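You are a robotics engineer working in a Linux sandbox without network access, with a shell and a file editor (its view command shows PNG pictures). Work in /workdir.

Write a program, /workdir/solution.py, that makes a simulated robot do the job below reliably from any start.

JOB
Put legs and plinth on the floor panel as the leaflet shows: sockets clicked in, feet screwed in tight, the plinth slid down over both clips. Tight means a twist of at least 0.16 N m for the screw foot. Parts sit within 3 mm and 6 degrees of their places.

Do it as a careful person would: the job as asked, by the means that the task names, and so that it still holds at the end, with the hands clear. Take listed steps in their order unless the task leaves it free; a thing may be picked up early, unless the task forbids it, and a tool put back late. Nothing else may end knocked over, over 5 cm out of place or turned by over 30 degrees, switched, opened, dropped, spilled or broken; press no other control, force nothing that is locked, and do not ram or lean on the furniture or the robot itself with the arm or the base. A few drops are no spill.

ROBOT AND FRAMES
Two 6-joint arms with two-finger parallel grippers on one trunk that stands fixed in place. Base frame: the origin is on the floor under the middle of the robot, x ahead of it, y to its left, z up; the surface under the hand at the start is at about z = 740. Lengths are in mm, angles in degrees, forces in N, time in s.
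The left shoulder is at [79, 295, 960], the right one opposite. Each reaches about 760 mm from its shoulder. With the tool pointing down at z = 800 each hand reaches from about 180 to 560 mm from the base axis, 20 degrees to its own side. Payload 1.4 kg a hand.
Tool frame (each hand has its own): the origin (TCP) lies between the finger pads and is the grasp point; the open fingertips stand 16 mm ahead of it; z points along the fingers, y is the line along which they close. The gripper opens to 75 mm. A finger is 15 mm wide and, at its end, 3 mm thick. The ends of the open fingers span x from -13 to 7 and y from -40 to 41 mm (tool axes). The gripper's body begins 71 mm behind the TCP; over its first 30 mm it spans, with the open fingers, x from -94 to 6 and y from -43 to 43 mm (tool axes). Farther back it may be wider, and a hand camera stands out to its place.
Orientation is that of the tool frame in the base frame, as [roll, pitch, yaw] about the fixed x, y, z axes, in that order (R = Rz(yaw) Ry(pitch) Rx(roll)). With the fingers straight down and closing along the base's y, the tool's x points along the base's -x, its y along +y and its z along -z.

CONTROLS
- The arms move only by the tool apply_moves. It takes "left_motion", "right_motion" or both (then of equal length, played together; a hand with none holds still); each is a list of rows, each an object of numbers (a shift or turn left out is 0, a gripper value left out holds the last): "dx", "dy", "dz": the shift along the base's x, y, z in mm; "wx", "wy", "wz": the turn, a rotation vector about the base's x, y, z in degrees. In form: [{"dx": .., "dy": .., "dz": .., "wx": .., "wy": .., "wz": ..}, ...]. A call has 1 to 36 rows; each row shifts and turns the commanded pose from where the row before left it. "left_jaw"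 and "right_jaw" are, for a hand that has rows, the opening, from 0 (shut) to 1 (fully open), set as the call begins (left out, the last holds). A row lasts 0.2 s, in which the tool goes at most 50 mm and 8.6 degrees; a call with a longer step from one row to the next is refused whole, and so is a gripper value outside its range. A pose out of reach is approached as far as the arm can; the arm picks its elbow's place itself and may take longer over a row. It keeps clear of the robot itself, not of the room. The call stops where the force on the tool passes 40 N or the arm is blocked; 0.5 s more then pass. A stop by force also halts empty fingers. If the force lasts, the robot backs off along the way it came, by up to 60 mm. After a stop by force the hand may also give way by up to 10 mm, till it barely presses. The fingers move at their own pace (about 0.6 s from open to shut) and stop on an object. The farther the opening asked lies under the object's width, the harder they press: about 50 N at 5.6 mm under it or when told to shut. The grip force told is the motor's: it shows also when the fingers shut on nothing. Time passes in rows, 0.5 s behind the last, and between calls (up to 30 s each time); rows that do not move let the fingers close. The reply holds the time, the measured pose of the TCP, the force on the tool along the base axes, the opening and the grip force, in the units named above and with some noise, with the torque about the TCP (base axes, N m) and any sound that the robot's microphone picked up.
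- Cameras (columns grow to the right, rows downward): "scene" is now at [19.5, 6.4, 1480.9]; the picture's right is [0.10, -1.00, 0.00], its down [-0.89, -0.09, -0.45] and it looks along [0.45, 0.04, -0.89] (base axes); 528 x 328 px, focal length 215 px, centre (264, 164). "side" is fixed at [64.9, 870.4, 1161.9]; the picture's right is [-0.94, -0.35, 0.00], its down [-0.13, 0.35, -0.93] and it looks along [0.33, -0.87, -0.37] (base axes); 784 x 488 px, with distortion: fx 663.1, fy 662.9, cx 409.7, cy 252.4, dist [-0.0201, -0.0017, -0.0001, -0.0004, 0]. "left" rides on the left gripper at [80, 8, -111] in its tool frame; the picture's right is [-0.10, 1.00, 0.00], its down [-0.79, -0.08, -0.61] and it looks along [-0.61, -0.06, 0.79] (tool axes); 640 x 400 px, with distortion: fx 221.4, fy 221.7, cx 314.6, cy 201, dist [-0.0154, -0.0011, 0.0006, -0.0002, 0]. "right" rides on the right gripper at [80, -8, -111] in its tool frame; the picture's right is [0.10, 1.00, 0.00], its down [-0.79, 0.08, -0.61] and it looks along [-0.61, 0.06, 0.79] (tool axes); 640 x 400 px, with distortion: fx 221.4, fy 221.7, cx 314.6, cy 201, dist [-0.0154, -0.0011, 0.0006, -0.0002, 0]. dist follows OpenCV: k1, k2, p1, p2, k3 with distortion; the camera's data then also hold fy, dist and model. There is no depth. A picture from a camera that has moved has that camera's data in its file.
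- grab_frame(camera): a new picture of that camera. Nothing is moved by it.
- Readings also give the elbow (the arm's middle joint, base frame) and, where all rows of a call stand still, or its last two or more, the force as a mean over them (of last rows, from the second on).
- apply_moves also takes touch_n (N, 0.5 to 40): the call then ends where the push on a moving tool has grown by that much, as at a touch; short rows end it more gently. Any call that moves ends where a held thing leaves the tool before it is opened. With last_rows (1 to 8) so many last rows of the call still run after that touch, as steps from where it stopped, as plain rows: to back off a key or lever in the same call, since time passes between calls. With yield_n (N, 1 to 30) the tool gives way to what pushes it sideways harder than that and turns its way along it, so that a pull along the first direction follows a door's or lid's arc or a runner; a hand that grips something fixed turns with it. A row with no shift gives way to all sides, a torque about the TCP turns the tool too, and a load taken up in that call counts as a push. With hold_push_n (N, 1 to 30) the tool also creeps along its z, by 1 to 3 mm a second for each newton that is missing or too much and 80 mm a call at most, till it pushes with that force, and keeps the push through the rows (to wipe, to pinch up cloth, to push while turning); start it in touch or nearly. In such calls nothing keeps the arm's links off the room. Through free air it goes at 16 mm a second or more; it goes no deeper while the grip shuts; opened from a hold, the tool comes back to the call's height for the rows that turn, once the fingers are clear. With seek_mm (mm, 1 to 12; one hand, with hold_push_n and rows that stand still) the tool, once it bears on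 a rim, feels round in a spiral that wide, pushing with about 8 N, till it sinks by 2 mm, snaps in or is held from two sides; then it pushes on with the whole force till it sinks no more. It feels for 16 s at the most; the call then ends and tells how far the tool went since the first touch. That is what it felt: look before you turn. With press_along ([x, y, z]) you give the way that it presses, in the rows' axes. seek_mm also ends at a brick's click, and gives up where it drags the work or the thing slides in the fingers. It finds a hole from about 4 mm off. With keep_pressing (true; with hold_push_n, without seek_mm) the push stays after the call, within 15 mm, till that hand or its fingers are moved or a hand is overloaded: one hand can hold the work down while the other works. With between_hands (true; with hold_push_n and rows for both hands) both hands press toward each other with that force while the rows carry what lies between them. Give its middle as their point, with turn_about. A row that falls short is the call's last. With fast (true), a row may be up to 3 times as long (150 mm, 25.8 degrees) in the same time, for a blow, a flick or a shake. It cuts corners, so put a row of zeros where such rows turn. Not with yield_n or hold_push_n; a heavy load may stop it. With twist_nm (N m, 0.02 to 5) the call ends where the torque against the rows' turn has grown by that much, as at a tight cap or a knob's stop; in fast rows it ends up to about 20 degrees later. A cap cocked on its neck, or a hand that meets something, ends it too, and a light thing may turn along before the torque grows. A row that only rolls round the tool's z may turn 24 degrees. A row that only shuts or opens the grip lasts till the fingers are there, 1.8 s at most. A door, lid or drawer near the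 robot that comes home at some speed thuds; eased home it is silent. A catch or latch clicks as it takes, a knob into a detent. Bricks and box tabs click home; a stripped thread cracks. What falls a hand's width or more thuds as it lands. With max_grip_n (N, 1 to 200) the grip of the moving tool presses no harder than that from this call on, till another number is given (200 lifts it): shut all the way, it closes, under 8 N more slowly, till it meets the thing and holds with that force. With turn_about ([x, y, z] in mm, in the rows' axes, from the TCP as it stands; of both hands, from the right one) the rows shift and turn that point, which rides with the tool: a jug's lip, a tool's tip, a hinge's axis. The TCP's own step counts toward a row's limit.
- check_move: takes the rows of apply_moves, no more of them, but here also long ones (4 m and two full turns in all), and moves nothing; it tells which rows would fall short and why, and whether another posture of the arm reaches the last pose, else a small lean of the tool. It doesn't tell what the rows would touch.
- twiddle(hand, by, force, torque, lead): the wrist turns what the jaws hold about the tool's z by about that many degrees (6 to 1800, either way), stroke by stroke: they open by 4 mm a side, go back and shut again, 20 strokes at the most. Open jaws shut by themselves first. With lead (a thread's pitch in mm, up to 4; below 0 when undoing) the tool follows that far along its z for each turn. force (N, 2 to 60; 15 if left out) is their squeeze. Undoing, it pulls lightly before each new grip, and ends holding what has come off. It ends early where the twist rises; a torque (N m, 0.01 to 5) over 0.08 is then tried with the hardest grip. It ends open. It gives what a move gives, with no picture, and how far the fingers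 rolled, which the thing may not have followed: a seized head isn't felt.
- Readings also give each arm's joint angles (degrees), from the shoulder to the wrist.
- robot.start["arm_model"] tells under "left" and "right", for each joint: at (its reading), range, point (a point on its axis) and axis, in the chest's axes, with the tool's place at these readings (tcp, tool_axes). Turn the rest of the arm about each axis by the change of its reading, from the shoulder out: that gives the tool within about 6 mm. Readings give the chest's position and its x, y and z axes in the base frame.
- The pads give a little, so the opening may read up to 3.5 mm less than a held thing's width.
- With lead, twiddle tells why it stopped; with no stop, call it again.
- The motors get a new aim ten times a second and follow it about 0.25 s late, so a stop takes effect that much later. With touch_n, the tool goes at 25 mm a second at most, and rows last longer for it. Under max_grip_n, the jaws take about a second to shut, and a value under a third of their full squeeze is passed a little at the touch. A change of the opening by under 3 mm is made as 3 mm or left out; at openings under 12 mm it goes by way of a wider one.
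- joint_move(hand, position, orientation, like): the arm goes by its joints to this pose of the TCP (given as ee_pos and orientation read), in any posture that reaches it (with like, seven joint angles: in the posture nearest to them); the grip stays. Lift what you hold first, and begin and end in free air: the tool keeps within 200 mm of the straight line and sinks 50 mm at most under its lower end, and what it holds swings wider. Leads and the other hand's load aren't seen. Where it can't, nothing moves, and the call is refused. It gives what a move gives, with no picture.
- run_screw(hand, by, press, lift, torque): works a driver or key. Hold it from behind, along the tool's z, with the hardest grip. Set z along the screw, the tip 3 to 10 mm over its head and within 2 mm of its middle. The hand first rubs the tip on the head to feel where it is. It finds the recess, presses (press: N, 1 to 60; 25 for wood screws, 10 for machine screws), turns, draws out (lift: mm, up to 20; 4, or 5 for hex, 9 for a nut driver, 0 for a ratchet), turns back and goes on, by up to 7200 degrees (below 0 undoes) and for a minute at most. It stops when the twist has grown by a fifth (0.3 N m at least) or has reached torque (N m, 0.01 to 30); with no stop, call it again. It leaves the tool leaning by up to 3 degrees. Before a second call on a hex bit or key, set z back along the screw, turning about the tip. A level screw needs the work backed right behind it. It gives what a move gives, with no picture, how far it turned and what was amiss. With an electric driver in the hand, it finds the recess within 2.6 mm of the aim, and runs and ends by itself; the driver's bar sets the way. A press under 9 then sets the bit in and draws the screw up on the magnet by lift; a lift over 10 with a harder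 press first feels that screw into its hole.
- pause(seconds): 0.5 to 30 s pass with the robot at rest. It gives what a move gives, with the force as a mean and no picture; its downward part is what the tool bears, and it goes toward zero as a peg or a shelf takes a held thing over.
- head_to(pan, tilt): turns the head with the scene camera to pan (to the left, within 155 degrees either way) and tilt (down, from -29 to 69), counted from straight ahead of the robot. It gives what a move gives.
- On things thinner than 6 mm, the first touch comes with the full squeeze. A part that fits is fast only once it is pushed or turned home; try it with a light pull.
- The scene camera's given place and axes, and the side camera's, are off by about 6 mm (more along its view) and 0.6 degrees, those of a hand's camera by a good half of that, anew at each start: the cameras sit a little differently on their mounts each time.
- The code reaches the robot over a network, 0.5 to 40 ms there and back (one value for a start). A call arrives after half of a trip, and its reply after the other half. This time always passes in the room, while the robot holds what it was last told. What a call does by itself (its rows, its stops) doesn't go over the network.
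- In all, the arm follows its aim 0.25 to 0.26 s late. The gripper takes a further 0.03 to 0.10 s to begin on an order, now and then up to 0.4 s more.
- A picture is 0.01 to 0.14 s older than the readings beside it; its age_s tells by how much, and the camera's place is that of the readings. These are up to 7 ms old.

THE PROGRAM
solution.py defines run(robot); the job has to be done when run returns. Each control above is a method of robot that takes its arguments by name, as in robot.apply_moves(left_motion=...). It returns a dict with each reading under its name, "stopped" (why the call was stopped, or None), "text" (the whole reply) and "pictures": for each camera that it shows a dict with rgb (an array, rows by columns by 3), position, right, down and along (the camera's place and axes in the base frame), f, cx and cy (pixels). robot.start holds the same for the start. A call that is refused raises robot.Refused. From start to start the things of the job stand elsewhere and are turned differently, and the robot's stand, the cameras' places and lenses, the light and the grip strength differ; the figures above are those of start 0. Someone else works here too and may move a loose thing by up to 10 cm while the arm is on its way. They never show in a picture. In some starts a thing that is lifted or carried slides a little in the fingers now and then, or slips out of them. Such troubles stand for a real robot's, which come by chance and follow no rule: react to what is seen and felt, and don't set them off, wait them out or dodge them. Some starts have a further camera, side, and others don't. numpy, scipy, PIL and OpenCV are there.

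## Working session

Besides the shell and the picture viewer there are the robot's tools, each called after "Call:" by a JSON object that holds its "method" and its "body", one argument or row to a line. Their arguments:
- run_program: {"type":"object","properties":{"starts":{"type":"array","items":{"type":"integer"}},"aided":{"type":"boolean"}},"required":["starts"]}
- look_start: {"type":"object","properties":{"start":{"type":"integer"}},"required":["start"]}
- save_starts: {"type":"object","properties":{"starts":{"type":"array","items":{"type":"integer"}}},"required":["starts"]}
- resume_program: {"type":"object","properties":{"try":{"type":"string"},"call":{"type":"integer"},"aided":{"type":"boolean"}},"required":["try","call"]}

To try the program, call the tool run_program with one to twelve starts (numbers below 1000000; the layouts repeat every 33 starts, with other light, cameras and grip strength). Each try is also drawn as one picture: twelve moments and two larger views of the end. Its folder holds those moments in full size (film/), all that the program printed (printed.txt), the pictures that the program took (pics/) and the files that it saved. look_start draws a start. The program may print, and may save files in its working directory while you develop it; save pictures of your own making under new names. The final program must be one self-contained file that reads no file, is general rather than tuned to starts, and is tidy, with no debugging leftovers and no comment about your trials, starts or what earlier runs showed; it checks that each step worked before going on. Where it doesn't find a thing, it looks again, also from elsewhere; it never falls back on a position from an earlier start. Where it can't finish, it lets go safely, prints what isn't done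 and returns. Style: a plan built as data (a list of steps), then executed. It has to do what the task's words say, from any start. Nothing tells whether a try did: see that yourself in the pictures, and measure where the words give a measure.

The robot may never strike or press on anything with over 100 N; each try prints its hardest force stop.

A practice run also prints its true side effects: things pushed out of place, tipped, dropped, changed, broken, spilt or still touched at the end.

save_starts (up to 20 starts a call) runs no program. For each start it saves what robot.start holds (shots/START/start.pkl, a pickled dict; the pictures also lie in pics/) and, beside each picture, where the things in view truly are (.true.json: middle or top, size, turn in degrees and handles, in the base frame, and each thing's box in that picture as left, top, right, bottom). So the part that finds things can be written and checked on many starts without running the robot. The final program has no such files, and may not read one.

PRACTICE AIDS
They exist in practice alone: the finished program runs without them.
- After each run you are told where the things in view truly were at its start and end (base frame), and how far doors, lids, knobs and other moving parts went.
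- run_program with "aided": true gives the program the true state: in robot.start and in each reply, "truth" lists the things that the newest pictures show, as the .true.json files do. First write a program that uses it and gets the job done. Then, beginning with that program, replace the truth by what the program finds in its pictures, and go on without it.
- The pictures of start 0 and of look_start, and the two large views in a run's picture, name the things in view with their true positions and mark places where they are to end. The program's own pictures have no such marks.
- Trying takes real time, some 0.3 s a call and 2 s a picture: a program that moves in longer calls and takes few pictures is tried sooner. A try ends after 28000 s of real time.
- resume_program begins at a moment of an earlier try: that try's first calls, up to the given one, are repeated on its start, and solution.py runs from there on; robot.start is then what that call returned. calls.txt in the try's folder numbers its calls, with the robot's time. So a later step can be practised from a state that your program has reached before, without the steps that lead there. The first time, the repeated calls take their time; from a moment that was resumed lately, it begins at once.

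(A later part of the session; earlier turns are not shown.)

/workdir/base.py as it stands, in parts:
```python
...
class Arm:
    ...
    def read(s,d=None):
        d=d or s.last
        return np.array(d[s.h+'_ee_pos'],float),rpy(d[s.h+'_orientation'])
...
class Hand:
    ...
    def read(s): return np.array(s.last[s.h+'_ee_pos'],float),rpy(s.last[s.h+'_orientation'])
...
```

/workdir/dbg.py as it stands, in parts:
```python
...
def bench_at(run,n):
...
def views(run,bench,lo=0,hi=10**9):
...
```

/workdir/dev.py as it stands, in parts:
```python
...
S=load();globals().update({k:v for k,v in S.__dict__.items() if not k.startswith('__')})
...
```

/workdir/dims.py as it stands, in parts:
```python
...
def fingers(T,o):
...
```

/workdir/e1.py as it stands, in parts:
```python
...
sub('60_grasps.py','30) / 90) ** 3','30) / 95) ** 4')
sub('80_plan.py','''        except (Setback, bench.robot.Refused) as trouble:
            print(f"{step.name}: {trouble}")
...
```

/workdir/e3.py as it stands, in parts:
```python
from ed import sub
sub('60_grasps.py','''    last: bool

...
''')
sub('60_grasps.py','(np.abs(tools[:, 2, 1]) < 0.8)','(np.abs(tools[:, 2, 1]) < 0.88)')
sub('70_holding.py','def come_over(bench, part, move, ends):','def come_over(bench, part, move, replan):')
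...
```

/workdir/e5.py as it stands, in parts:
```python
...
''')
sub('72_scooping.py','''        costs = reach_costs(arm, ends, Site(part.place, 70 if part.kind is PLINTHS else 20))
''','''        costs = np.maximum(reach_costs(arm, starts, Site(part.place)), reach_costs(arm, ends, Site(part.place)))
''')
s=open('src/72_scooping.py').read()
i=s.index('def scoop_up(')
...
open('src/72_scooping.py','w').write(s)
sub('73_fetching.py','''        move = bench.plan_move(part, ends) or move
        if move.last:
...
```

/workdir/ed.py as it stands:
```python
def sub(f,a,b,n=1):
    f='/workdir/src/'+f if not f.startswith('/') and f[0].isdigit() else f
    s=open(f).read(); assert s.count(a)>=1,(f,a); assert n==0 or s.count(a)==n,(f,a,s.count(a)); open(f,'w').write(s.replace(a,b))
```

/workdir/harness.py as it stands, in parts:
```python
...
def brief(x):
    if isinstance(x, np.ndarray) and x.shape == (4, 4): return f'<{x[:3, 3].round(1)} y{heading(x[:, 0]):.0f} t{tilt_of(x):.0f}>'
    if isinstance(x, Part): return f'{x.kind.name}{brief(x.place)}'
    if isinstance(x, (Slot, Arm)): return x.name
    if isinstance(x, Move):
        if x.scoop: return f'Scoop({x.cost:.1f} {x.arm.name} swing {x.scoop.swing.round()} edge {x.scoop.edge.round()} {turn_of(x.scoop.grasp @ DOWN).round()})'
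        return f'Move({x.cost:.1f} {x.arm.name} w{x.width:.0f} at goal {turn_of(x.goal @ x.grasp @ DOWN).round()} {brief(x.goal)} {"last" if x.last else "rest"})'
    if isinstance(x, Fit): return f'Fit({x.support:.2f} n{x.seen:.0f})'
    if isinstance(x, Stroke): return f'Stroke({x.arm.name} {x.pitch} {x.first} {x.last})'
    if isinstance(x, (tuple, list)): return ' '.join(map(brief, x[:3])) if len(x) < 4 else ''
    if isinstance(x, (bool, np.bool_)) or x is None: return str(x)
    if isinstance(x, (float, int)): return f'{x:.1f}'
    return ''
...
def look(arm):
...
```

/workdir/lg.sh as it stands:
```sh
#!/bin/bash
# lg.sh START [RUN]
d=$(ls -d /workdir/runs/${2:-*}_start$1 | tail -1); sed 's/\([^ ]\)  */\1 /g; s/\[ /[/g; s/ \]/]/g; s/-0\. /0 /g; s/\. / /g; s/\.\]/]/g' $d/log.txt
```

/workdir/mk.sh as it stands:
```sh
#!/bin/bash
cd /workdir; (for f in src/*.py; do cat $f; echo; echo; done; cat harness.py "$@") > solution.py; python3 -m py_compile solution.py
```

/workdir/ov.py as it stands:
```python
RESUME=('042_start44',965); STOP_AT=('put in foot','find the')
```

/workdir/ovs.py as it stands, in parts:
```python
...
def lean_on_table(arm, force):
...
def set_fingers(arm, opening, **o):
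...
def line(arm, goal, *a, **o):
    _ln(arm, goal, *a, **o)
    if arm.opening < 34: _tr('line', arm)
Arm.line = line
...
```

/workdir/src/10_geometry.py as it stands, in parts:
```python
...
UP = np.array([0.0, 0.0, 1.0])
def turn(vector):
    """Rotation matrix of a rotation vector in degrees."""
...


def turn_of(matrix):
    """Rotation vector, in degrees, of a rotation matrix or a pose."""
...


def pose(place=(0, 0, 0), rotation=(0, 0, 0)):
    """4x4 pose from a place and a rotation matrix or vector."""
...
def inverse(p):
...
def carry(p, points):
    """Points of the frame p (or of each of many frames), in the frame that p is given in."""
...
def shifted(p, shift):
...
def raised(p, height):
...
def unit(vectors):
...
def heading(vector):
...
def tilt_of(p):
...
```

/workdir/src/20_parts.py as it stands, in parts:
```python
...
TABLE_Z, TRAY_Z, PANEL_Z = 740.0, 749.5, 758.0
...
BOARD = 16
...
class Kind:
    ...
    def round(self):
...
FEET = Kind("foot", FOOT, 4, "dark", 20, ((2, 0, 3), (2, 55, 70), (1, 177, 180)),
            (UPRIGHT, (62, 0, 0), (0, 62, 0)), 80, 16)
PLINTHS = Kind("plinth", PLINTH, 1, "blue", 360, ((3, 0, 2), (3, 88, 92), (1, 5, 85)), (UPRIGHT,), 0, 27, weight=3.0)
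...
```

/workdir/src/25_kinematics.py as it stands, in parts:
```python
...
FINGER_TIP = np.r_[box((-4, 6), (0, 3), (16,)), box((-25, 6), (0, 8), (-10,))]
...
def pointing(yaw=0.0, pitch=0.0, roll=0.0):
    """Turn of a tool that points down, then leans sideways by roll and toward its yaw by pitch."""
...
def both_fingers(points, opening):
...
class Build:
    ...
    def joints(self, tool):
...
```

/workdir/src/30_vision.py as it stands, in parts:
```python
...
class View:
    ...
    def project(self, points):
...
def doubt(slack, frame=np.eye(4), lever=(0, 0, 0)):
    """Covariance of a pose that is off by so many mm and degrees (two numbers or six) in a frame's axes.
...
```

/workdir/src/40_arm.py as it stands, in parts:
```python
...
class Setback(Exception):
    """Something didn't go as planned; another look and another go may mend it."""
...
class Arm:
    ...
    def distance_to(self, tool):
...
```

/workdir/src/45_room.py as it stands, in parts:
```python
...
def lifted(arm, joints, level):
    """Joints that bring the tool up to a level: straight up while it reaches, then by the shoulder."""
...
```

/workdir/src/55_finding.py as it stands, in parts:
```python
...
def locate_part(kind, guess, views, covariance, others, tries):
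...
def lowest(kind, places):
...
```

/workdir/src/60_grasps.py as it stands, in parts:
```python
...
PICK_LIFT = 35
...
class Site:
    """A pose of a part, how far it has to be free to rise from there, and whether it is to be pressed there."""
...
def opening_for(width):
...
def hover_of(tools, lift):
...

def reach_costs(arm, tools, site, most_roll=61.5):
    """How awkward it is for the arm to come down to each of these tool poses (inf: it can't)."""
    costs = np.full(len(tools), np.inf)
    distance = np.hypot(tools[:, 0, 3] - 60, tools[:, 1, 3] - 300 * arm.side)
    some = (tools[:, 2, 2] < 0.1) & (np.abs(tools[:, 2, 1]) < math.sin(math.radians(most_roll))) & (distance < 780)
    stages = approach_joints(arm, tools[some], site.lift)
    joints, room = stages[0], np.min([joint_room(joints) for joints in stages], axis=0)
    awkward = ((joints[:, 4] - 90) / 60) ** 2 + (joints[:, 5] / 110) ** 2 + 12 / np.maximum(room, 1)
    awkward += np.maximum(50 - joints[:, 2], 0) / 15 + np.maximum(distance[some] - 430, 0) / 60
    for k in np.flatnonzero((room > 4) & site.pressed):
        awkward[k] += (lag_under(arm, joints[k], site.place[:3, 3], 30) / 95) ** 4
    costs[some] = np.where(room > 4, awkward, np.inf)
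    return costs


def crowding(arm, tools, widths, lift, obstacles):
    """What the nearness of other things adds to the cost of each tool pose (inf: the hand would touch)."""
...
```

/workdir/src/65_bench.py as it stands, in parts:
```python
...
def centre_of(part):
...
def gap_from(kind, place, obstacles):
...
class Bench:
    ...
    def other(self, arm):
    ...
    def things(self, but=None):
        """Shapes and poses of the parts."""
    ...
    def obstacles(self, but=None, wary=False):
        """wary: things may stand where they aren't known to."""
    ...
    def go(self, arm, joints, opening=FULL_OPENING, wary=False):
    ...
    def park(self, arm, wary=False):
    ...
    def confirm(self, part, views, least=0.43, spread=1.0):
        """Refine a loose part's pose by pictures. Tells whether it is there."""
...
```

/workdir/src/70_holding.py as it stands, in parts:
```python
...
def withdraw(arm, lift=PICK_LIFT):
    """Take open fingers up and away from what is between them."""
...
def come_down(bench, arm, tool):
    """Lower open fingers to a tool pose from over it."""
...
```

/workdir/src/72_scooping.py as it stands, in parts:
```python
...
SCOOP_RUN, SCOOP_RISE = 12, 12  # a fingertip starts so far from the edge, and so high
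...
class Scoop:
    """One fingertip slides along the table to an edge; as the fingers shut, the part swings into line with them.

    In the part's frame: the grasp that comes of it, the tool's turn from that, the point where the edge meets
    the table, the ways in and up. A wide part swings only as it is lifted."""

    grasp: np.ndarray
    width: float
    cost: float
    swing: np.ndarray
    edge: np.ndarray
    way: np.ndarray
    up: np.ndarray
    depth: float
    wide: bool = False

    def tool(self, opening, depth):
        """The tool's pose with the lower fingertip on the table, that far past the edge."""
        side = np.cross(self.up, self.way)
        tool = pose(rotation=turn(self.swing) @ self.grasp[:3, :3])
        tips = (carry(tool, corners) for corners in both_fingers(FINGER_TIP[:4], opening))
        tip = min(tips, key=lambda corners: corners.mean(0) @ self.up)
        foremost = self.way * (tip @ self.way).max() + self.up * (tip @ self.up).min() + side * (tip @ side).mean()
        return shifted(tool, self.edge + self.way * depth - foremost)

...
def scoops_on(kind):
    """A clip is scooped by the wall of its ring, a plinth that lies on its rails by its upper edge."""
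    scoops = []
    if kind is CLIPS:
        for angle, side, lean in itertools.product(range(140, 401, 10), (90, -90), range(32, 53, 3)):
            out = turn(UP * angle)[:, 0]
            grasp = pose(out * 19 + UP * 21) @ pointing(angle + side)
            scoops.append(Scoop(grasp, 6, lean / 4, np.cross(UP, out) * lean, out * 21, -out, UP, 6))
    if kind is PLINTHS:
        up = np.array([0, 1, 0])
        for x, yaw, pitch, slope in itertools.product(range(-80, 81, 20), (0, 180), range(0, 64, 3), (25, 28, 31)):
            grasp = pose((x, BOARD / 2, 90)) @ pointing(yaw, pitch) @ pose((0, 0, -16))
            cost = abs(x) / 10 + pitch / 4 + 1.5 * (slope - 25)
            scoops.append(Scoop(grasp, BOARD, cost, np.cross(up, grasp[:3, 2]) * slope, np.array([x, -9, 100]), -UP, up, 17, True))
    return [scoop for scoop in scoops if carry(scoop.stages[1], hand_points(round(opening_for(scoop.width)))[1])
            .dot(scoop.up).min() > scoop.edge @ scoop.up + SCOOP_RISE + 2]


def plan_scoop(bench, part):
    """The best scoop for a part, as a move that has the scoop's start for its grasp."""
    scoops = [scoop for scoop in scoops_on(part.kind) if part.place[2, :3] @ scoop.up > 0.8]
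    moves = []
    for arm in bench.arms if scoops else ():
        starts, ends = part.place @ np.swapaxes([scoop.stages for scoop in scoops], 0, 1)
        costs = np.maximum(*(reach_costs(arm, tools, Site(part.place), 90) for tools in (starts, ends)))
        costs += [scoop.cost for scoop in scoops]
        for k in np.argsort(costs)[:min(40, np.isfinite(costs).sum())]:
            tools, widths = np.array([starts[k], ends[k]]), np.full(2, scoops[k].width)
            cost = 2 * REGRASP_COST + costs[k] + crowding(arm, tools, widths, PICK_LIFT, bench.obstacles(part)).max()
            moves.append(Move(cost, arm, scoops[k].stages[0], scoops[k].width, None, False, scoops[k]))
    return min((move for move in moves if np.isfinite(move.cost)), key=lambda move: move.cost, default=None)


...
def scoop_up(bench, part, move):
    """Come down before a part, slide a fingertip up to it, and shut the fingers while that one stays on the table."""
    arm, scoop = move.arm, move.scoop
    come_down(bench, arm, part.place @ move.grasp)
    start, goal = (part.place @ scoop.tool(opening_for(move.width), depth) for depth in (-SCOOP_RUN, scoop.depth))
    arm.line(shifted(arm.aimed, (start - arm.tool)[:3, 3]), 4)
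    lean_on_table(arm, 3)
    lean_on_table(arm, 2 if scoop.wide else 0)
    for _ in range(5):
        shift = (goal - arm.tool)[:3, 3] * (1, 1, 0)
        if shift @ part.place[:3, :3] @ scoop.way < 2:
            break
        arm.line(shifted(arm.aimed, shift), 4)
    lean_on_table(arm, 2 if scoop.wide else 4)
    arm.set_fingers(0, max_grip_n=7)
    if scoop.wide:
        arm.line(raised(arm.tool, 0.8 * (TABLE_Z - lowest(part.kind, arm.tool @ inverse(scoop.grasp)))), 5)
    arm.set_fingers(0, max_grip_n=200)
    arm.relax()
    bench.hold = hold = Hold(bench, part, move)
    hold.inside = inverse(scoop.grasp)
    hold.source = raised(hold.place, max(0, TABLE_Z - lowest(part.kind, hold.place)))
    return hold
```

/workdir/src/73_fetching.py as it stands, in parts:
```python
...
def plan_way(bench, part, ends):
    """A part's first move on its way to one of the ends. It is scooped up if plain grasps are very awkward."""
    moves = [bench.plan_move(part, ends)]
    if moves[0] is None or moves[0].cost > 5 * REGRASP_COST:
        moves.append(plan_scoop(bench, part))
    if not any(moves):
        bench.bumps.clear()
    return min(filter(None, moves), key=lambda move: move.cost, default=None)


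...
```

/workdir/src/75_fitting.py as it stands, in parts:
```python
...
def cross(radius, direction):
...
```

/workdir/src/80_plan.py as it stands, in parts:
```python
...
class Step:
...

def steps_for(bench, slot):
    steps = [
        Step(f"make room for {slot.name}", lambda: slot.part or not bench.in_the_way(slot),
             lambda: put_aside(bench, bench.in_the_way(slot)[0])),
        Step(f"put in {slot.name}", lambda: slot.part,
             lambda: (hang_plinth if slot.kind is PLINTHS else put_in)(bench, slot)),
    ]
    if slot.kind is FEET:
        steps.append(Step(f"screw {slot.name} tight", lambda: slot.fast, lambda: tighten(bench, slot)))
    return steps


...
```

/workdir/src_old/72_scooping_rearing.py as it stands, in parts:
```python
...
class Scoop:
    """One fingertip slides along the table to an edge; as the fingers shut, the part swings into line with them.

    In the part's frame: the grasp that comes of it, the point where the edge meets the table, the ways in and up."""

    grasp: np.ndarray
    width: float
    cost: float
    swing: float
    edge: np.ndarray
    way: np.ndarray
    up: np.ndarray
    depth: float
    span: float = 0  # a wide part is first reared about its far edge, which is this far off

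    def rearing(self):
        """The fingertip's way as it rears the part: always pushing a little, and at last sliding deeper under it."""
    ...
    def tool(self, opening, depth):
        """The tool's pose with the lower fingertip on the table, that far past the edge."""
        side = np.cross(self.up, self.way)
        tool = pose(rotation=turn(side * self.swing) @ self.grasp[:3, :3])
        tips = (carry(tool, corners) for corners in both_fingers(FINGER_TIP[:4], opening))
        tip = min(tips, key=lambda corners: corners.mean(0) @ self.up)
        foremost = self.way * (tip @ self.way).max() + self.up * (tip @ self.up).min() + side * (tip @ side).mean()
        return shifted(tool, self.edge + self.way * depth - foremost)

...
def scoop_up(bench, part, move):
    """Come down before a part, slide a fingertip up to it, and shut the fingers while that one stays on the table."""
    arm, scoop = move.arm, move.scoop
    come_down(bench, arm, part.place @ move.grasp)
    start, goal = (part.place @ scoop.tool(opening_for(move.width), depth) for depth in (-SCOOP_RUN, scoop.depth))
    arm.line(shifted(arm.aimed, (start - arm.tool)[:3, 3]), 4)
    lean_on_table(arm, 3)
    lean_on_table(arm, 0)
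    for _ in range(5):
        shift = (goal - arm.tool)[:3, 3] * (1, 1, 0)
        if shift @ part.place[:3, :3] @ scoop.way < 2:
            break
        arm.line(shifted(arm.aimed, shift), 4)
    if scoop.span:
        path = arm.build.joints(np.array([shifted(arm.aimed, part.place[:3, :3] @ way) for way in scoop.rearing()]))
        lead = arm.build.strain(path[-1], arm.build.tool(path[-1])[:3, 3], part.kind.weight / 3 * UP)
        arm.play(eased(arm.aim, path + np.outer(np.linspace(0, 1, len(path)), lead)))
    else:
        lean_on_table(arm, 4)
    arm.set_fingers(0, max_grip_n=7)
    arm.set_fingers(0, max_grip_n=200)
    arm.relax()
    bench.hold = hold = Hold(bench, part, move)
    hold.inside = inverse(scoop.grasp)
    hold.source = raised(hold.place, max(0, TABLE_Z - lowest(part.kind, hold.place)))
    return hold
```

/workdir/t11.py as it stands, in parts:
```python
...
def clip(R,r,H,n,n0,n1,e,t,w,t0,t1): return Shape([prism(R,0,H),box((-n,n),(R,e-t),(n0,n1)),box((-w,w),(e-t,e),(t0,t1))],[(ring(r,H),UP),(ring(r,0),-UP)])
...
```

```bash
cd /workdir; python3 - <<'E'
from ed import sub
sub('60_grasps.py','''def reach_costs(arm, tools, site, most_roll=61.5):''','''def reach_costs(arm, tools, site):''')
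sub('60_grasps.py','''(np.abs(tools[:, 2, 1]) < math.sin(math.radians(most_roll)))''','''(np.abs(tools[:, 2, 1]) < 0.88)''')
sub('72_scooping.py','''np.maximum(*(reach_costs(arm, tools, Site(part.place), 90) for tools in (starts, ends)))''','''np.maximum(*(reach_costs(arm, tools, Site(part.place)) for tools in (starts, ends)))''')
sub('72_scooping.py','''    In the part's frame: the grasp that comes of it, the tool's turn from that, the point where the edge meets
    the table, the ways in and up. A wide part swings only as it is lifted."""''','''    In the part's frame: the grasp that comes of it, the point where the edge meets the table, the ways in and up.
    A wide part swings only as it is lifted."""''')
sub('72_scooping.py','    swing: np.ndarray','    swing: float')
sub('72_scooping.py','turn(self.swing)','turn(side * self.swing)')
sub('72_scooping.py','np.cross(UP, out) * lean,','-lean,')
s=open('src/72_scooping.py').read()
a=s.index('        up = np.array([0, 1, 0])'); b=s.index('    return [scoop for scoop in scoops if carry')
s=s[:a]+'''        for x, yaw, pitch, swing in itertools.product(range(-60, 61, 20), (0, 180), range(0, 46, 3), (30, 33)):
            grasp = pose((x, BOARD / 2, 87)) @ pointing(yaw, pitch) @ pose((0, 0, -16))
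            cost = abs(x) / 10 + pitch / 10 + (swing - 30)
            scoops.append(Scoop(grasp, BOARD, cost, swing, np.array([x, -9, 100]), -UP, np.array([0, 1, 0]), 17, True))
'''+s[b:]
s=s.replace('def plan_scoop(bench, part):\n    """The best scoop for a part, as a move that has the scoop\'s start for its grasp."""\n    scoops = [scoop for scoop in scoops_on(part.kind) if part.place[2, :3] @ scoop.up > 0.8]',
'def plan_scoop(bench, part, place):\n    """The best scoop for a part at a place, as a move that has the scoop\'s start for its grasp."""\n    scoops = [scoop for scoop in scoops_on(part.kind) if place[2, :3] @ scoop.up > (0.993 if scoop.wide else 0.8)]')
s=s.replace('starts, ends = part.place @ np','starts, ends = place @ np').replace('Site(part.place)) for tools','Site(place)) for tools')
s+='''

def shoves_on(place):
    """For a plinth on its rails: a fingertip's way in its frame, and where that leaves the plinth.

    It is rocked back if it has tipped onto its upper edge, else swivelled by one end."""
    def turned_about(point, vector):
        return place @ pose(point, vector) @ pose(np.negative(point))

    if tilt_of(place) > 96:
        yield [(0, BOARD + 10, 10), (0, BOARD - 16, 10)], turned_about((0, -9, 51), (90 - tilt_of(place), 0, 0))
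    else:
        for angle, end in itertools.product((16, 24), (-1, 1)):
            way = [(125 * end, 2, 118), (125 * end, 2, 105 - 235 * math.sin(math.radians(angle)))]
            yield way, turned_about((-105 * end, 0, 36), (0, angle * end, 0))


def plan_shove(bench, part):
    """The arm, the tool's poses and the outcome of the shove that best lets a plinth be scooped."""
    options = []
    for way, place in shoves_on(part.place):
        scoop = plan_scoop(bench, part, place)
        room = gap_from(PLINTHS, place, bench.things(part)) > 10
        for arm, pitch in itertools.product(bench.arms, range(0, 46, 15)) if room else ():
            tools = np.array([pose(tip) @ pointing(0, pitch) @ pose((0, 0, -16)) for tip in carry(part.place, way)])
            costs = reach_costs(arm, tools, Site(place)) + crowding(arm, tools, np.zeros(2), PICK_LIFT, bench.obstacles(part))
            cost = costs.max() + np.linalg.norm(np.subtract(*way)) / 4 + (scoop.cost if scoop else 1000)
            options.append((cost, arm, tools, place))
    cost, *shove = min(options, key=lambda option: option[0], default=[np.inf])
    if np.isinf(cost):
        raise Setback("no way was found to get at the plinth")
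    return shove


def shove(bench, part):
    """Push a lying plinth with shut fingers."""
    arm, tools, _ = plan_shove(bench, part)
    bench.park(bench.other(arm))
    bench.go(arm, arm.build.joints(hover_of(tools[0], PICK_LIFT)), 0)
    if not bench.confirm(part, [arm.look()]):
        raise Setback("the plinth isn't where it was")
    mover, tools, place = plan_shove(bench, part)
    if mover is not arm or arm.distance_to(tools[0]) > 80:
        raise Setback("the plinth doesn't lie as it seemed to")
    come_down(bench, arm, tools[0])
    arm.line(shifted(arm.aimed, (tools[1] - tools[0])[:3, 3]), 5)
    arm.line(shifted(arm.aimed, 10 * unit((tools[0] - tools[1])[:3, 3])), 5)
    withdraw(arm)
    part.place = place
    if not bench.confirm(part, [arm.look()], spread=4):
        raise Setback("the plinth didn't go as it was pushed")
'''
open('src/72_scooping.py','w').write(s)
sub('73_fetching.py','plan_scoop(bench, part))','plan_scoop(bench, part, part.place))')
sub('80_plan.py','''def steps_for(bench, slot):
    steps = [''','''def steps_for(bench, slot):
    def out_of_reach():
        lying = [part for part in bench.loose if part.kind is PLINTHS and part.place[2, 1] > 0.9]
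        return [part for part in lying if lowest(PLINTHS, part.place) < TRAY_Z and not plan_scoop(bench, part, part.place)]

    steps = [''')
sub('80_plan.py','''    if slot.kind is FEET:
        steps.append(''','''    if slot.kind is PLINTHS:
        steps.insert(0, Step("push the plinth round", lambda: not out_of_reach(), lambda: shove(bench, out_of_reach()[0])))
    if slot.kind is FEET:
        steps.append(''')
E
cat > pq.py <<'E'
from dbg import *
import itertools,time
for run,n in (('042_start44',965),('037_start20',580)):
    b=bench_at(run,n)
    part=[p for p in b.loose if p.kind is S.PLINTHS][0]; arm=b.arms[1]
    print(run,S.centre_of(part).round(),S.heading(part.place[:,0]))
    def show(place):
        m=S.plan_scoop(b,part,place); print('   ',S.carry(place,S.PLINTHS.middle).round(),round(S.heading(place[:,0])),round(S.tilt_of(place)),m and (round(m.cost,1),m.scoop.edge,m.scoop.swing,m.scoop.grasp[:3,2]))
    show(part.place)
    for way,place in S.shoves_on(part.place): show(place)
    t=time.time(); a,tools,place=S.plan_shove(b,part); print(a.name,tools[:,:3,3],S.turn_of(tools[0]@S.DOWN),time.time()-t); show(place)
    part.place=part.place@S.pose((0,-9,51),(11,0,0))@S.pose((0,9,-51))
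    print('tipped',S.tilt_of(part.place), S.lowest(S.PLINTHS,part.place))
    for way,place in S.shoves_on(part.place): show(place)
E
python3 pq.py
```

```text
042_start44 [ 543. -467.  750.] 10.493490092751351
    [ 543. -467.  750.] 10 90 None
    [ 538. -438.  750.] -6 90 (np.float64(30.3), array([  0,  -9, 100]), 30, array([ 0.54,  0.  , -0.84]))
    [ 538. -438.  750.] 26 90 None
    [ 539. -423.  750.] -14 90 (np.float64(26.8), array([  0,  -9, 100]), 30, array([ 0.41,  0.  , -0.91]))
    [ 532. -424.  750.] 34 90 None
right [[ 428.51 -556.42  764.05]
 [ 414.35 -479.95  764.13]] [  0. -15.   0.] 1.0982987880706787
    [ 538. -438.  750.] -6 90 (np.float64(30.3), array([  0,  -9, 100]), 30, array([ 0.54,  0.  , -0.84]))
tipped 101.05469352452972 737.0937717023113
    [ 543. -467.  750.] 10 90 None
037_start20 [ 551. -462.  751.] -1.2299313388080226
    [ 551. -462.  751.] -1 90 (np.float64(34.8), array([  0,  -9, 100]), 33, array([ 0.67,  0.  , -0.74]))
    [ 552. -433.  751.] -17 90 (np.float64(26.4), array([  0,  -9, 100]), 30, array([ 0.41,  0.  , -0.91]))
    [ 552. -433.  751.] 15 90 None
    [ 556. -418.  752.] -25 90 (np.float64(24.3), array([  0,  -9, 100]), 30, array([ 0.26,  0.  , -0.97]))
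    [ 549. -418.  752.] 23 90 None
right [[ 420.68 -527.32  764.76]
 [ 422.35 -449.57  765.33]] [  0. -15.   0.] 1.0798530578613281
    [ 552. -433.  751.] -17 90 (np.float64(26.4), array([  0,  -9, 100]), 30, array([ 0.41,  0.  , -0.91]))
tipped 101.41886229427647 737.7054144195256
    [ 551. -462.  751.] -1 90 (np.float64(33.6), array([  0,  -9, 100]), 33, array([ 0.67,  0.  , -0.74]))
```

```bash
cd /workdir; sed -i 's/swing {x.scoop.swing.round()}/swing {x.scoop.swing}/; s/'"'set_down', 'scoop_up')"'/'"'set_down', 'scoop_up', 'shove')"'/' harness.py; grep -c "'shove'" harness.py; ./mk.sh ovs.py ov.py
```

```text
1
```

Call:
{"method": "resume_program", "body": {
  "try": "042_start44",
  "call": 965,
  "aided": true
}}

```text
start 44: the program ran to its end; ended at 1973 s after 36 calls; force stops 0; side effects: plinth board is still touched; picture: runs/048_start44/film.png
truly, at the start (base frame, mm): floor panel middle [437.0, 43.0, 749.0], turned -92.0 degrees; leg tube middle [310.0, 394.0, 794.0], turned 34.0 degrees; plinth clip middle [585.0, -177.0, 756.0], turned -133.0 degrees; leg tube middle [380.0, 238.0, 794.0], turned -163.0 degrees; plinth clip middle [533.0, -291.0, 756.0], turned -178.0 degrees; leg tube middle [518.0, 313.0, 794.0], turned 116.0 degrees; leg tube middle [632.0, 274.0, 785.0], turned 39.0 degrees; short plinth middle [537.0, -466.0, 753.0], turned -170.0 degrees; leg socket middle [383.0, 444.0, 768.0], turned -86.0 degrees; leg socket middle [569.0, 457.0, 767.0], turned -170.0 degrees; leg socket middle [390.0, 358.0, 768.0], turned -86.0 degrees; leg socket middle [605.0, 364.0, 763.0], turned 50.0 degrees; screw foot middle [368.0, -173.0, 771.0], turned -90.0 degrees; screw foot middle [368.0, -260.0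, 771.0], turned -90.0 degrees; screw foot middle [485.0, -205.0, 770.0], turned 84.0 degrees; screw foot middle [461.0, -290.0, 770.0], turned 27.0 degrees
truly, at the end (base frame, mm): floor panel middle [437.0, 43.0, 749.0], turned -92.0 degrees; leg tube middle [340.0, 152.0, 809.0], turned -30.0 degrees; plinth clip middle [520.0, -64.0, 791.0], turned 89.0 degrees; leg tube middle [520.0, 145.0, 809.0], turned -152.0 degrees; plinth clip middle [528.0, 144.0, 791.0], turned 88.0 degrees; leg tube middle [513.0, -65.0, 809.0], turned 88.0 degrees; leg tube middle [333.0, -58.0, 809.0], turned -33.0 degrees; short plinth middle [535.0, -430.0, 759.0], turned 172.0 degrees; leg socket middle [333.0, -58.0, 766.0], turned -92.0 degrees; leg socket middle [513.0, -65.0, 766.0], turned 88.0 degrees; leg socket middle [340.0, 152.0, 766.0], turned -92.0 degrees; leg socket middle [520.0, 145.0, 766.0], turned 88.0 degrees; screw foot middle [368.0, -173.0, 771.0], turned -90.0 degrees; screw foot middle [368.0, -260.0, 771.0], turned -90.0 degrees; screw foot middle [485.0, -205.0, 770.0], turned 84.0 degrees; screw foot middle [461.0, -290.0, 770.0], turned 27.0 degrees
put in the plinth: the right arm was stopped: stopped in row 8 (right hand): the held thing left the tool; the commanded pose is now the measured one
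```

```bash
cd /workdir; ./lg.sh 44 | cut -c1-230 | head -90
```

```text
plan_scoop #965 None
== push the plinth round #965 t=0 real=0
plan_scoop #965 None
shove( plinth<[534.1 -417.6 746.8] y10 t90> ) #965
 plan_scoop #965 Scoop(30.3 right swing 30 edge [0 -9 100] [0 -33 0])
 plan_scoop #965 None
 plan_scoop #965 Scoop(26.8 right swing 30 edge [0 -9 100] [0 -24 0])
 plan_scoop #965 None
 confirm #967 True plinth<[533.1 -416.4 748.5] y10 t90> 0.76/137[-1 1 2 0 0 0] 0.53/197[0 0 0 0 0 0] 0.75/137[0 0 0 0 0 0] 0.50/209[0 0 0 0 0 0] TRUE d[5 0 -1] y-170 t90
 plan_scoop #967 Scoop(28.2 right swing 30 edge [0 -9 100] [0 -33 0])
 plan_scoop #967 None
 plan_scoop #967 Scoop(25.3 right swing 30 edge [0 -9 100] [0 -24 0])
 plan_scoop #967 None
    line #969 tool [428.5 -554.8 806.2] [-1 -15 0] lead [-1.1 -0.2 -5.7] F [-0.5 -0.8 -0.2] o 0.0 [([537.0, -466.0, 753.0], -170.0, 90)]
    line #971 tool [427.9 -554.8 773.5] [0 -15 0] lead [-0.6 -0.3 -6] F [-0.5 -0.4 0.5] o 0.0 [([537.0, -466.0, 753.0], -170.0, 90)]
    line #975 tool [413.9 -485.3 765.5] [-1 -15 -0] lead [-0.2 4.8 -3.2] F [0.2 -2.1 0.2] o 0.0 [([537.0, -442.0, 753.0], 176.0, 92)]
    line #977 tool [416.2 -488.5 766.5] [0 -15 -0] lead [-0.6 -1.8 -4.3] F [-0.9 0.1 0.5] o 0.0 [([537.0, -441.0, 753.0], 176.0, 90)]
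 confirm #979 True plinth<[546.2 -392.1 748.6] y-4 t90> 0.75/107[4 -5 0 0 0 1] 0.48/168[0 0 0 0 0 0] 0.74/107[0 0 0 0 0 0] 0.48/167[0 0 0 0 0 0] TRUE d[6 -1 -1] y176 t90
plan_scoop #979 Scoop(28.1 right swing 30 edge [0 -9 100] [0 -36 0])
== put in the plinth #979 t=1944.2 real=22
hang_plinth( the plinth ) #979
 plan_move #979 None
 plan_move #979 None
 plan_scoop #979 Scoop(28.1 right swing 30 edge [0 -9 100] [0 -36 0])
 choose_part #979 plinth<[546.2 -392.1 748.6] y-4 t90> Scoop(28.1 right swing 30 edge [0 -9 100] [0 -36 0])
 confirm #981 True plinth<[546.4 -391.7 747.5] y-4 t90> 0.66/121[0 0 -1 0 0 0] 0.48/163[1 0 0 0 0 0] 0.66/121[0 0 0 0 0 0] 0.50/165[0 0 0 0 0 0] TRUE d[6 -1 -2] y176 t90
 scoop_up( plinth<[546.4 -391.7 747.5] y-4 t90> Scoop(28.1 right swing 30 edge [0 -9 100] [0 -36 0]) ) #981
    before #987 tool [529.1 -509.1 767.1] [57 -35 -22] lead [-0.4 -0.1 -5.5] F [-0.4 -0.3 0.9] o 36.0 [([537.0, -441.0, 753.0], 176.0, 90)]
    lean 3 #989 tool [529 -509.5 766.4] [56 -35 -22] lead [-5.1 -0.5 -16.4] F [-0.1 -0.4 2.5] o 35.6 [([537.0, -441.0, 753.0], 176.0, 90)]
    before #990 tool [529 -509.5 766.4] [56 -35 -22] lead [-5.1 -0.5 -16.4] F [-0.1 -0.4 2.5] o 35.6 [([537.0, -441.0, 753.0], 176.0, 90)]
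    lean 2 #992 tool [528.7 -509.2 766.3] [56 -35 -22] lead [-3.1 -1 -11.4] F [-0.3 1.1 1] o 36.0 [([537.0, -441.0, 753.0], 176.0, 90)]
    before #995 tool [531.8 -479.3 766.8] [54 -36 -22] lead [-3.4 11.4 -11.8] F [0.4 -2.1 0.9] o 36.0 [([537.0, -438.0, 753.0], 177.0, 90)]
    lean 2 #997 tool [530.8 -480.7 766.8] [54 -37 -22] lead [-2.5 1 -10.9] F [0.2 -1.2 2.4] o 36.0 [([537.0, -438.0, 753.0], 177.0, 90)]
    pre-shut #998 tool [530.8 -480.7 766.8] [54 -37 -22] lead [-2.5 1 -10.9] F [0.2 -1.2 2.4] o 36.0 [([537.0, -438.0, 753.0], 177.0, 90)]
    light #1000 tool [528.4 -482.4 764.6] [53 -36 -23] lead [-0.1 2.7 -8.7] F [-0.9 -0.8 -0.8] o 24.0 [([537.0, -434.0, 753.0], 175.0, 90)]
   !! #1001 stopped in row 8 (right hand): the held thing left the tool; the commanded pose is now the measured one None
SETBACK the right arm was stopped: stopped in row 8 (right hand): the held thing left the tool; the commanded pose is now the measured one
== find the panel and the parts #1001 t=1973.0 real=52
END #1001 t=1973.0 real=52
```

```bash
cd /workdir; sed 's/  */ /g' runs/048_start44/trace.txt | tail -4; ls runs/048_start44/film; python3 - <<'E'
import cv2,glob,numpy as np
f=sorted(glob.glob('/workdir/runs/048_start44/pics/*right.png'))
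ims=[cv2.imread(x)[::-1,::-1] for x in f[-2:]]
ims=[cv2.resize((255*(im/255)**.6).astype(np.uint8)[100:290,220:460],None,fx=3,fy=3,interpolation=cv2.INTER_CUBIC) for im in ims]
cv2.imwrite('v/a.png',np.hstack(ims))
E
```

```text
994 1966.2 r 8 [523.9, -482.2, 767.1] F [0.4, -2.1, 0.9] T [-0.04, 0.01, -0.01] o 36.0 
996 1968.1 r 7 [522.9, -483.3, 767.0] F [0.2, -1.2, 2.4] T [-0.03, 0.01, -0.03] o 36.0 
999 1970.2 r 1 {'max_grip_n': 7, 'right_jaw': 0.0} [520.7, -484.9, 764.8] F [-0.9, -0.8, -0.8] T [0.13, -0.09, 0.01] o 24.0 
1001 1973.0 r 12 [515.3, -485.5, 778.3] F [0.0, 1.7, -1.1] T [0.05, -0.06, -0.01] o 20.0 stopped in row 8 (right hand): the held thing left the tool; the commanded pose is now the measured one
00_1922s.png
01_1922s.png
02_1922s.png
03_1922s.png
04_1922s.png
05_1922s.png
06_1973s.png
07_1973s.png
08_1973s.png
09_1973s.png
10_1973s.png
11_1973s.png
```

View /workdir/v/a.png

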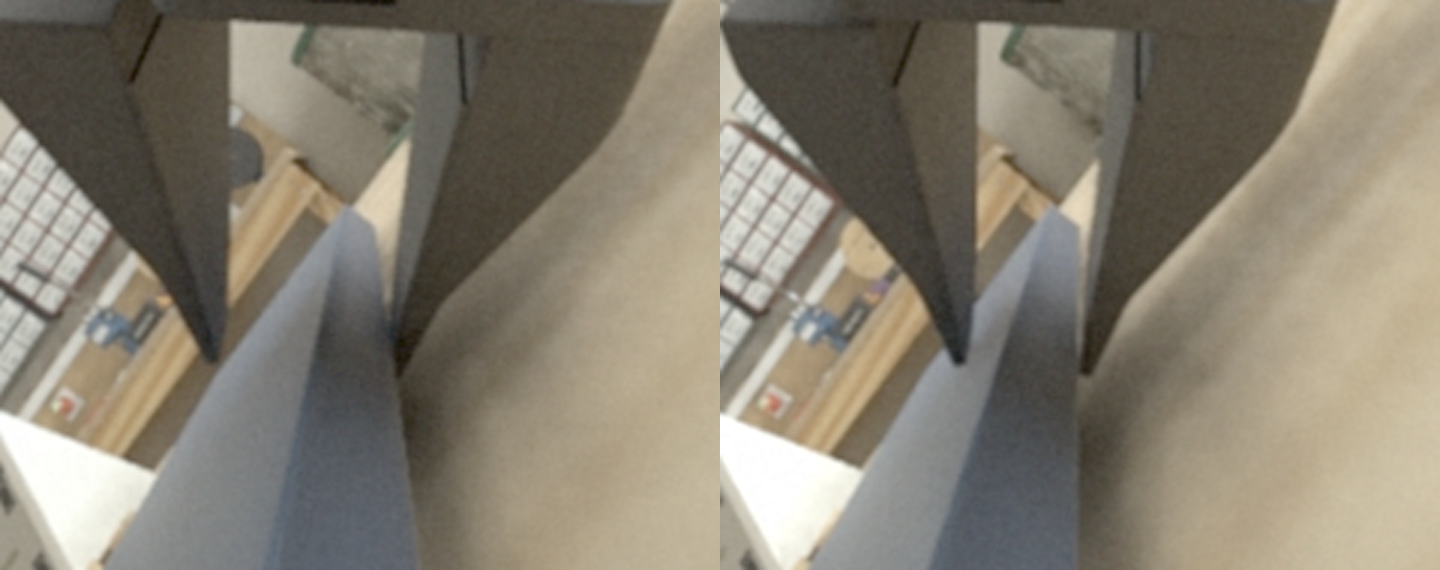

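```bash
cd /workdir; cat > pr.py <<'E'
from dbg import *
run='048_start44'; b=bench_at(run,990); V=views(run,b); print(list(V))
part=[p for p in b.loose if p.kind is S.PLINTHS][0]
ims=[]
for n in (995,998,1000):
    v=V[n]; k=6
    f=S.locate_part(S.PLINTHS,S.shifted(part.place,(0,4,0)),[v],S.doubt((4,6,3,1,1,2),part.place),[],30)
    T=f.place; print(n,f.support,f.seen,S.carry(T,S.PLINTHS.middle),S.heading(T[:,0]),S.tilt_of(T))
    tips=[S.carry(S.inverse(T)@v.tool,c) for c in S.both_fingers(S.FINGER_TIP[:4],v.opening)]; print(np.array(tips).round(1))
    im=cv2.resize((255*(v.image[...,::-1]/255)**.55).clip(0,255).astype(np.uint8),None,fx=k,fy=k,interpolation=cv2.INTER_CUBIC)
    def L(a,c,col):
        p=(v.project(np.linspace(a,c,20))+.5)*k-.5; cv2.polylines(im,[p.round().astype(np.int32)],False,col,1)
    for y in (0,16): L(S.carry(T,(-60,y,100)),S.carry(T,(149,y,100)),(0,0,255))
    for c in S.both_fingers(S.FINGER_TIP,v.opening):
        c=S.carry(v.tool,c)
        for i,j in ((0,1),(1,3),(3,2),(2,0),(0,4),(2,6),(3,7)): L(c[i],c[j],(0,255,0))
    ims.append(im[::-1,::-1][175*k:255*k,280*k:380*k])
cv2.imwrite('v/a.png',np.hstack(ims))
E
python3 pr.py
```

```text
[967, 969, 971, 975, 977, 979, 981, 987, 989, 990, 992, 995, 997, 998, 1000]
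995 0.6742063081736033 118.51346532960532 [ 542.74 -435.68  751.78] -3.4023632545425215 89.92522877060604
[[[ 4.7 28.1 75.9]
  [ 4.7 30.6 74.3]
  [-3.2 24.8 70.7]
  [-3.2 27.3 69.1]]

 [[ 4.7 -2.2 95.3]
  [ 4.7 -4.7 96.9]
  [-3.2 -5.5 90.1]
  [-3.2 -8.1 91.8]]]
998 0.6624428030241862 117.77101673517942 [ 542.94 -437.38  751.96] -3.3633050105564095 89.88637106256473
[[[ 3.6 27.8 75.8]
  [ 3.6 30.4 74.1]
  [-4.3 24.5 70.6]
  [-4.2 27.  68.9]]

 [[ 3.5 -2.4 95.4]
  [ 3.5 -4.9 97. ]
  [-4.4 -5.7 90.1]
  [-4.4 -8.2 91.8]]]
1000 0.6522832213349871 109.96181968515182 [ 542.2  -433.04  751.94] -4.949186072330609 89.36100167394716
[[[  3.4  20.   85.3]
  [  3.4  22.5  83.7]
  [ -4.7  16.8  80.3]
  [ -4.6  19.3  78.6]]

 [[  3.3  -0.1  98.4]
  [  3.3  -2.7 100. ]
  [ -4.7  -3.4  93.3]
  [ -4.7  -5.9  95. ]]]
```

View /workdir/v/a.png

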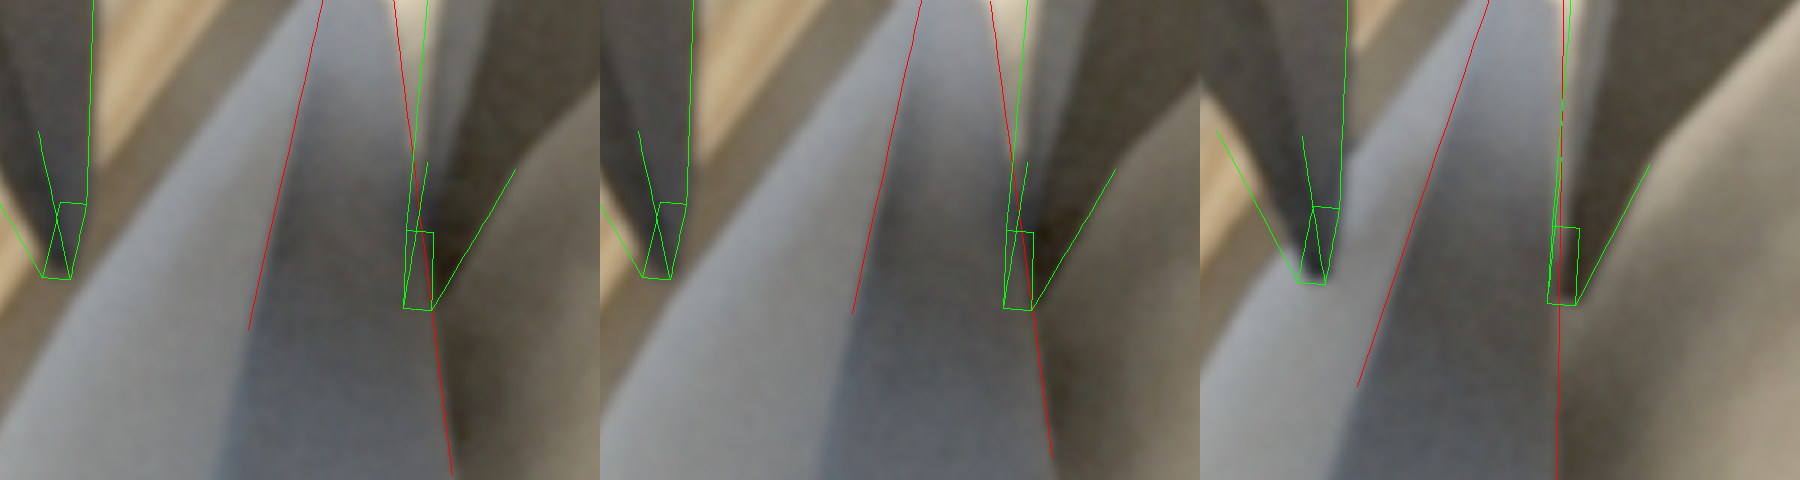

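```bash
cd /workdir; python3 - <<'E'
from ed import sub
sub('72_scooping.py','''    In the part's frame: the grasp that comes of it, the point where the edge meets the table, the ways in and up.
    A wide part swings only as it is lifted."""''','''    In the part's frame: the grasp that comes of it, the point where the edge meets the table, the ways in and up."""''')
sub('72_scooping.py','''    wide: bool = False
''','''    opening: float
    bearing: float  # N on the table as it slides
''')
sub('72_scooping.py','-out, UP, 6))','-out, UP, 6, 26, 0))')
sub('72_scooping.py','17, True))','17, 30, 2.5))')
sub('72_scooping.py','(0.993 if scoop.wide else 0.8)','(0.993 if part.kind is PLINTHS else 0.8)')
sub('72_scooping.py','''    start, goal = (part.place @ scoop.tool(opening_for(move.width), depth) for depth in (-SCOOP_RUN, scoop.depth))
    arm.line(shifted(arm.aimed, (start - arm.tool)[:3, 3]), 4)
''','''    start, goal = (part.place @ scoop.tool(scoop.opening, depth) for depth in (-SCOOP_RUN, scoop.depth))
    arm.line(shifted(arm.aimed, (start - arm.tool)[:3, 3]), 4, opening=scoop.opening)
''')
sub('72_scooping.py','lean_on_table(arm, 2 if scoop.wide else 0)','lean_on_table(arm, scoop.bearing)')
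sub('72_scooping.py','''    lean_on_table(arm, 2 if scoop.wide else 4)
    arm.set_fingers(0, max_grip_n=7)
    if scoop.wide:
        arm.line(raised(arm.tool, 0.8 * (TABLE_Z - lowest(part.kind, arm.tool @ inverse(scoop.grasp)))), 5)
''','''    lean_on_table(arm, 4)
    arm.set_fingers(0, max_grip_n=7)
''')
E
sed -i 's/if arm.opening < 34: _tr/if 1 < arm.opening < 28: _tr/' ovs.py
echo "RESUME=('048_start44',979); STOP_AT=('put in foot','find the')" > ov.py; cat runs/048_start44/calls.txt | sed -n '1,2p;$p' | cut -c1-150; grep -n "^979\b" runs/048_start44/calls.txt | cut -c1-120; ./mk.sh ovs.py ov.py
```

```text
1 3.2 s apply_moves
2 5.5 s apply_moves
1001 1973.0 s apply_moves
979:979 1944.2 s grab_frame
```

```bash
cd /workdir; echo "RESUME=('042_start44',965); STOP_AT=('put in foot','find the')" > ov.py; ./mk.sh ovs.py ov.py
```

```text
(no output)
```

Call:
{"method": "resume_program", "body": {
  "try": "042_start44",
  "call": 965,
  "aided": true
}}

```text
start 44: the program ran to its end; ended at 2103 s after 119 calls; force stops 0; side effects: none; picture: runs/049_start44/film.png
truly, at the start (base frame, mm): floor panel middle [437.0, 43.0, 749.0], turned -92.0 degrees; leg tube middle [310.0, 394.0, 794.0], turned 34.0 degrees; plinth clip middle [585.0, -177.0, 756.0], turned -133.0 degrees; leg tube middle [380.0, 238.0, 794.0], turned -163.0 degrees; plinth clip middle [533.0, -291.0, 756.0], turned -178.0 degrees; leg tube middle [518.0, 313.0, 794.0], turned 116.0 degrees; leg tube middle [632.0, 274.0, 785.0], turned 39.0 degrees; short plinth middle [537.0, -466.0, 753.0], turned -170.0 degrees; leg socket middle [383.0, 444.0, 768.0], turned -86.0 degrees; leg socket middle [569.0, 457.0, 767.0], turned -170.0 degrees; leg socket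 middle [390.0, 358.0, 768.0], turned -86.0 degrees; leg socket middle [605.0, 364.0, 763.0], turned 50.0 degrees; screw foot middle [368.0, -173.0, 771.0], turned -90.0 degrees; screw foot middle [368.0, -260.0, 771.0], turned -90.0 degrees; screw foot middle [485.0, -205.0, 770.0], turned 84.0 degrees; screw foot middle [461.0, -290.0, 770.0], turned 27.0 degrees
truly, at the end (base frame, mm): floor panel middle [437.0, 43.0, 749.0], turned -92.0 degrees; leg tube middle [340.0, 152.0, 809.0], turned -30.0 degrees; plinth clip middle [519.0, -65.0, 791.0], turned 88.0 degrees; leg tube middle [520.0, 145.0, 809.0], turned -152.0 degrees; plinth clip middle [527.0, 145.0, 791.0], turned 88.0 degrees; leg tube middle [512.0, -64.0, 809.0], turned 88.0 degrees; leg tube middle [333.0, -58.0, 809.0], turned -33.0 degrees; short plinth middle [556.0, 39.0, 808.0], turned 88.0 degrees; leg socket middle [333.0, -58.0, 766.0], turned -92.0 degrees; leg socket middle [513.0, -64.0, 766.0], turned 88.0 degrees; leg socket middle [340.0, 152.0, 766.0], turned -92.0 degrees; leg socket middle [520.0, 145.0, 766.0], turned 88.0 degrees; screw foot middle [368.0, -173.0, 771.0], turned -90.0 degrees; screw foot middle [368.0, -260.0, 771.0], turned -90.0 degrees; screw foot middle [485.0, -205.0, 770.0], turned 84.0 degrees; screw foot middle [461.0, -290.0, 770.0], turned 27.0 degrees
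```

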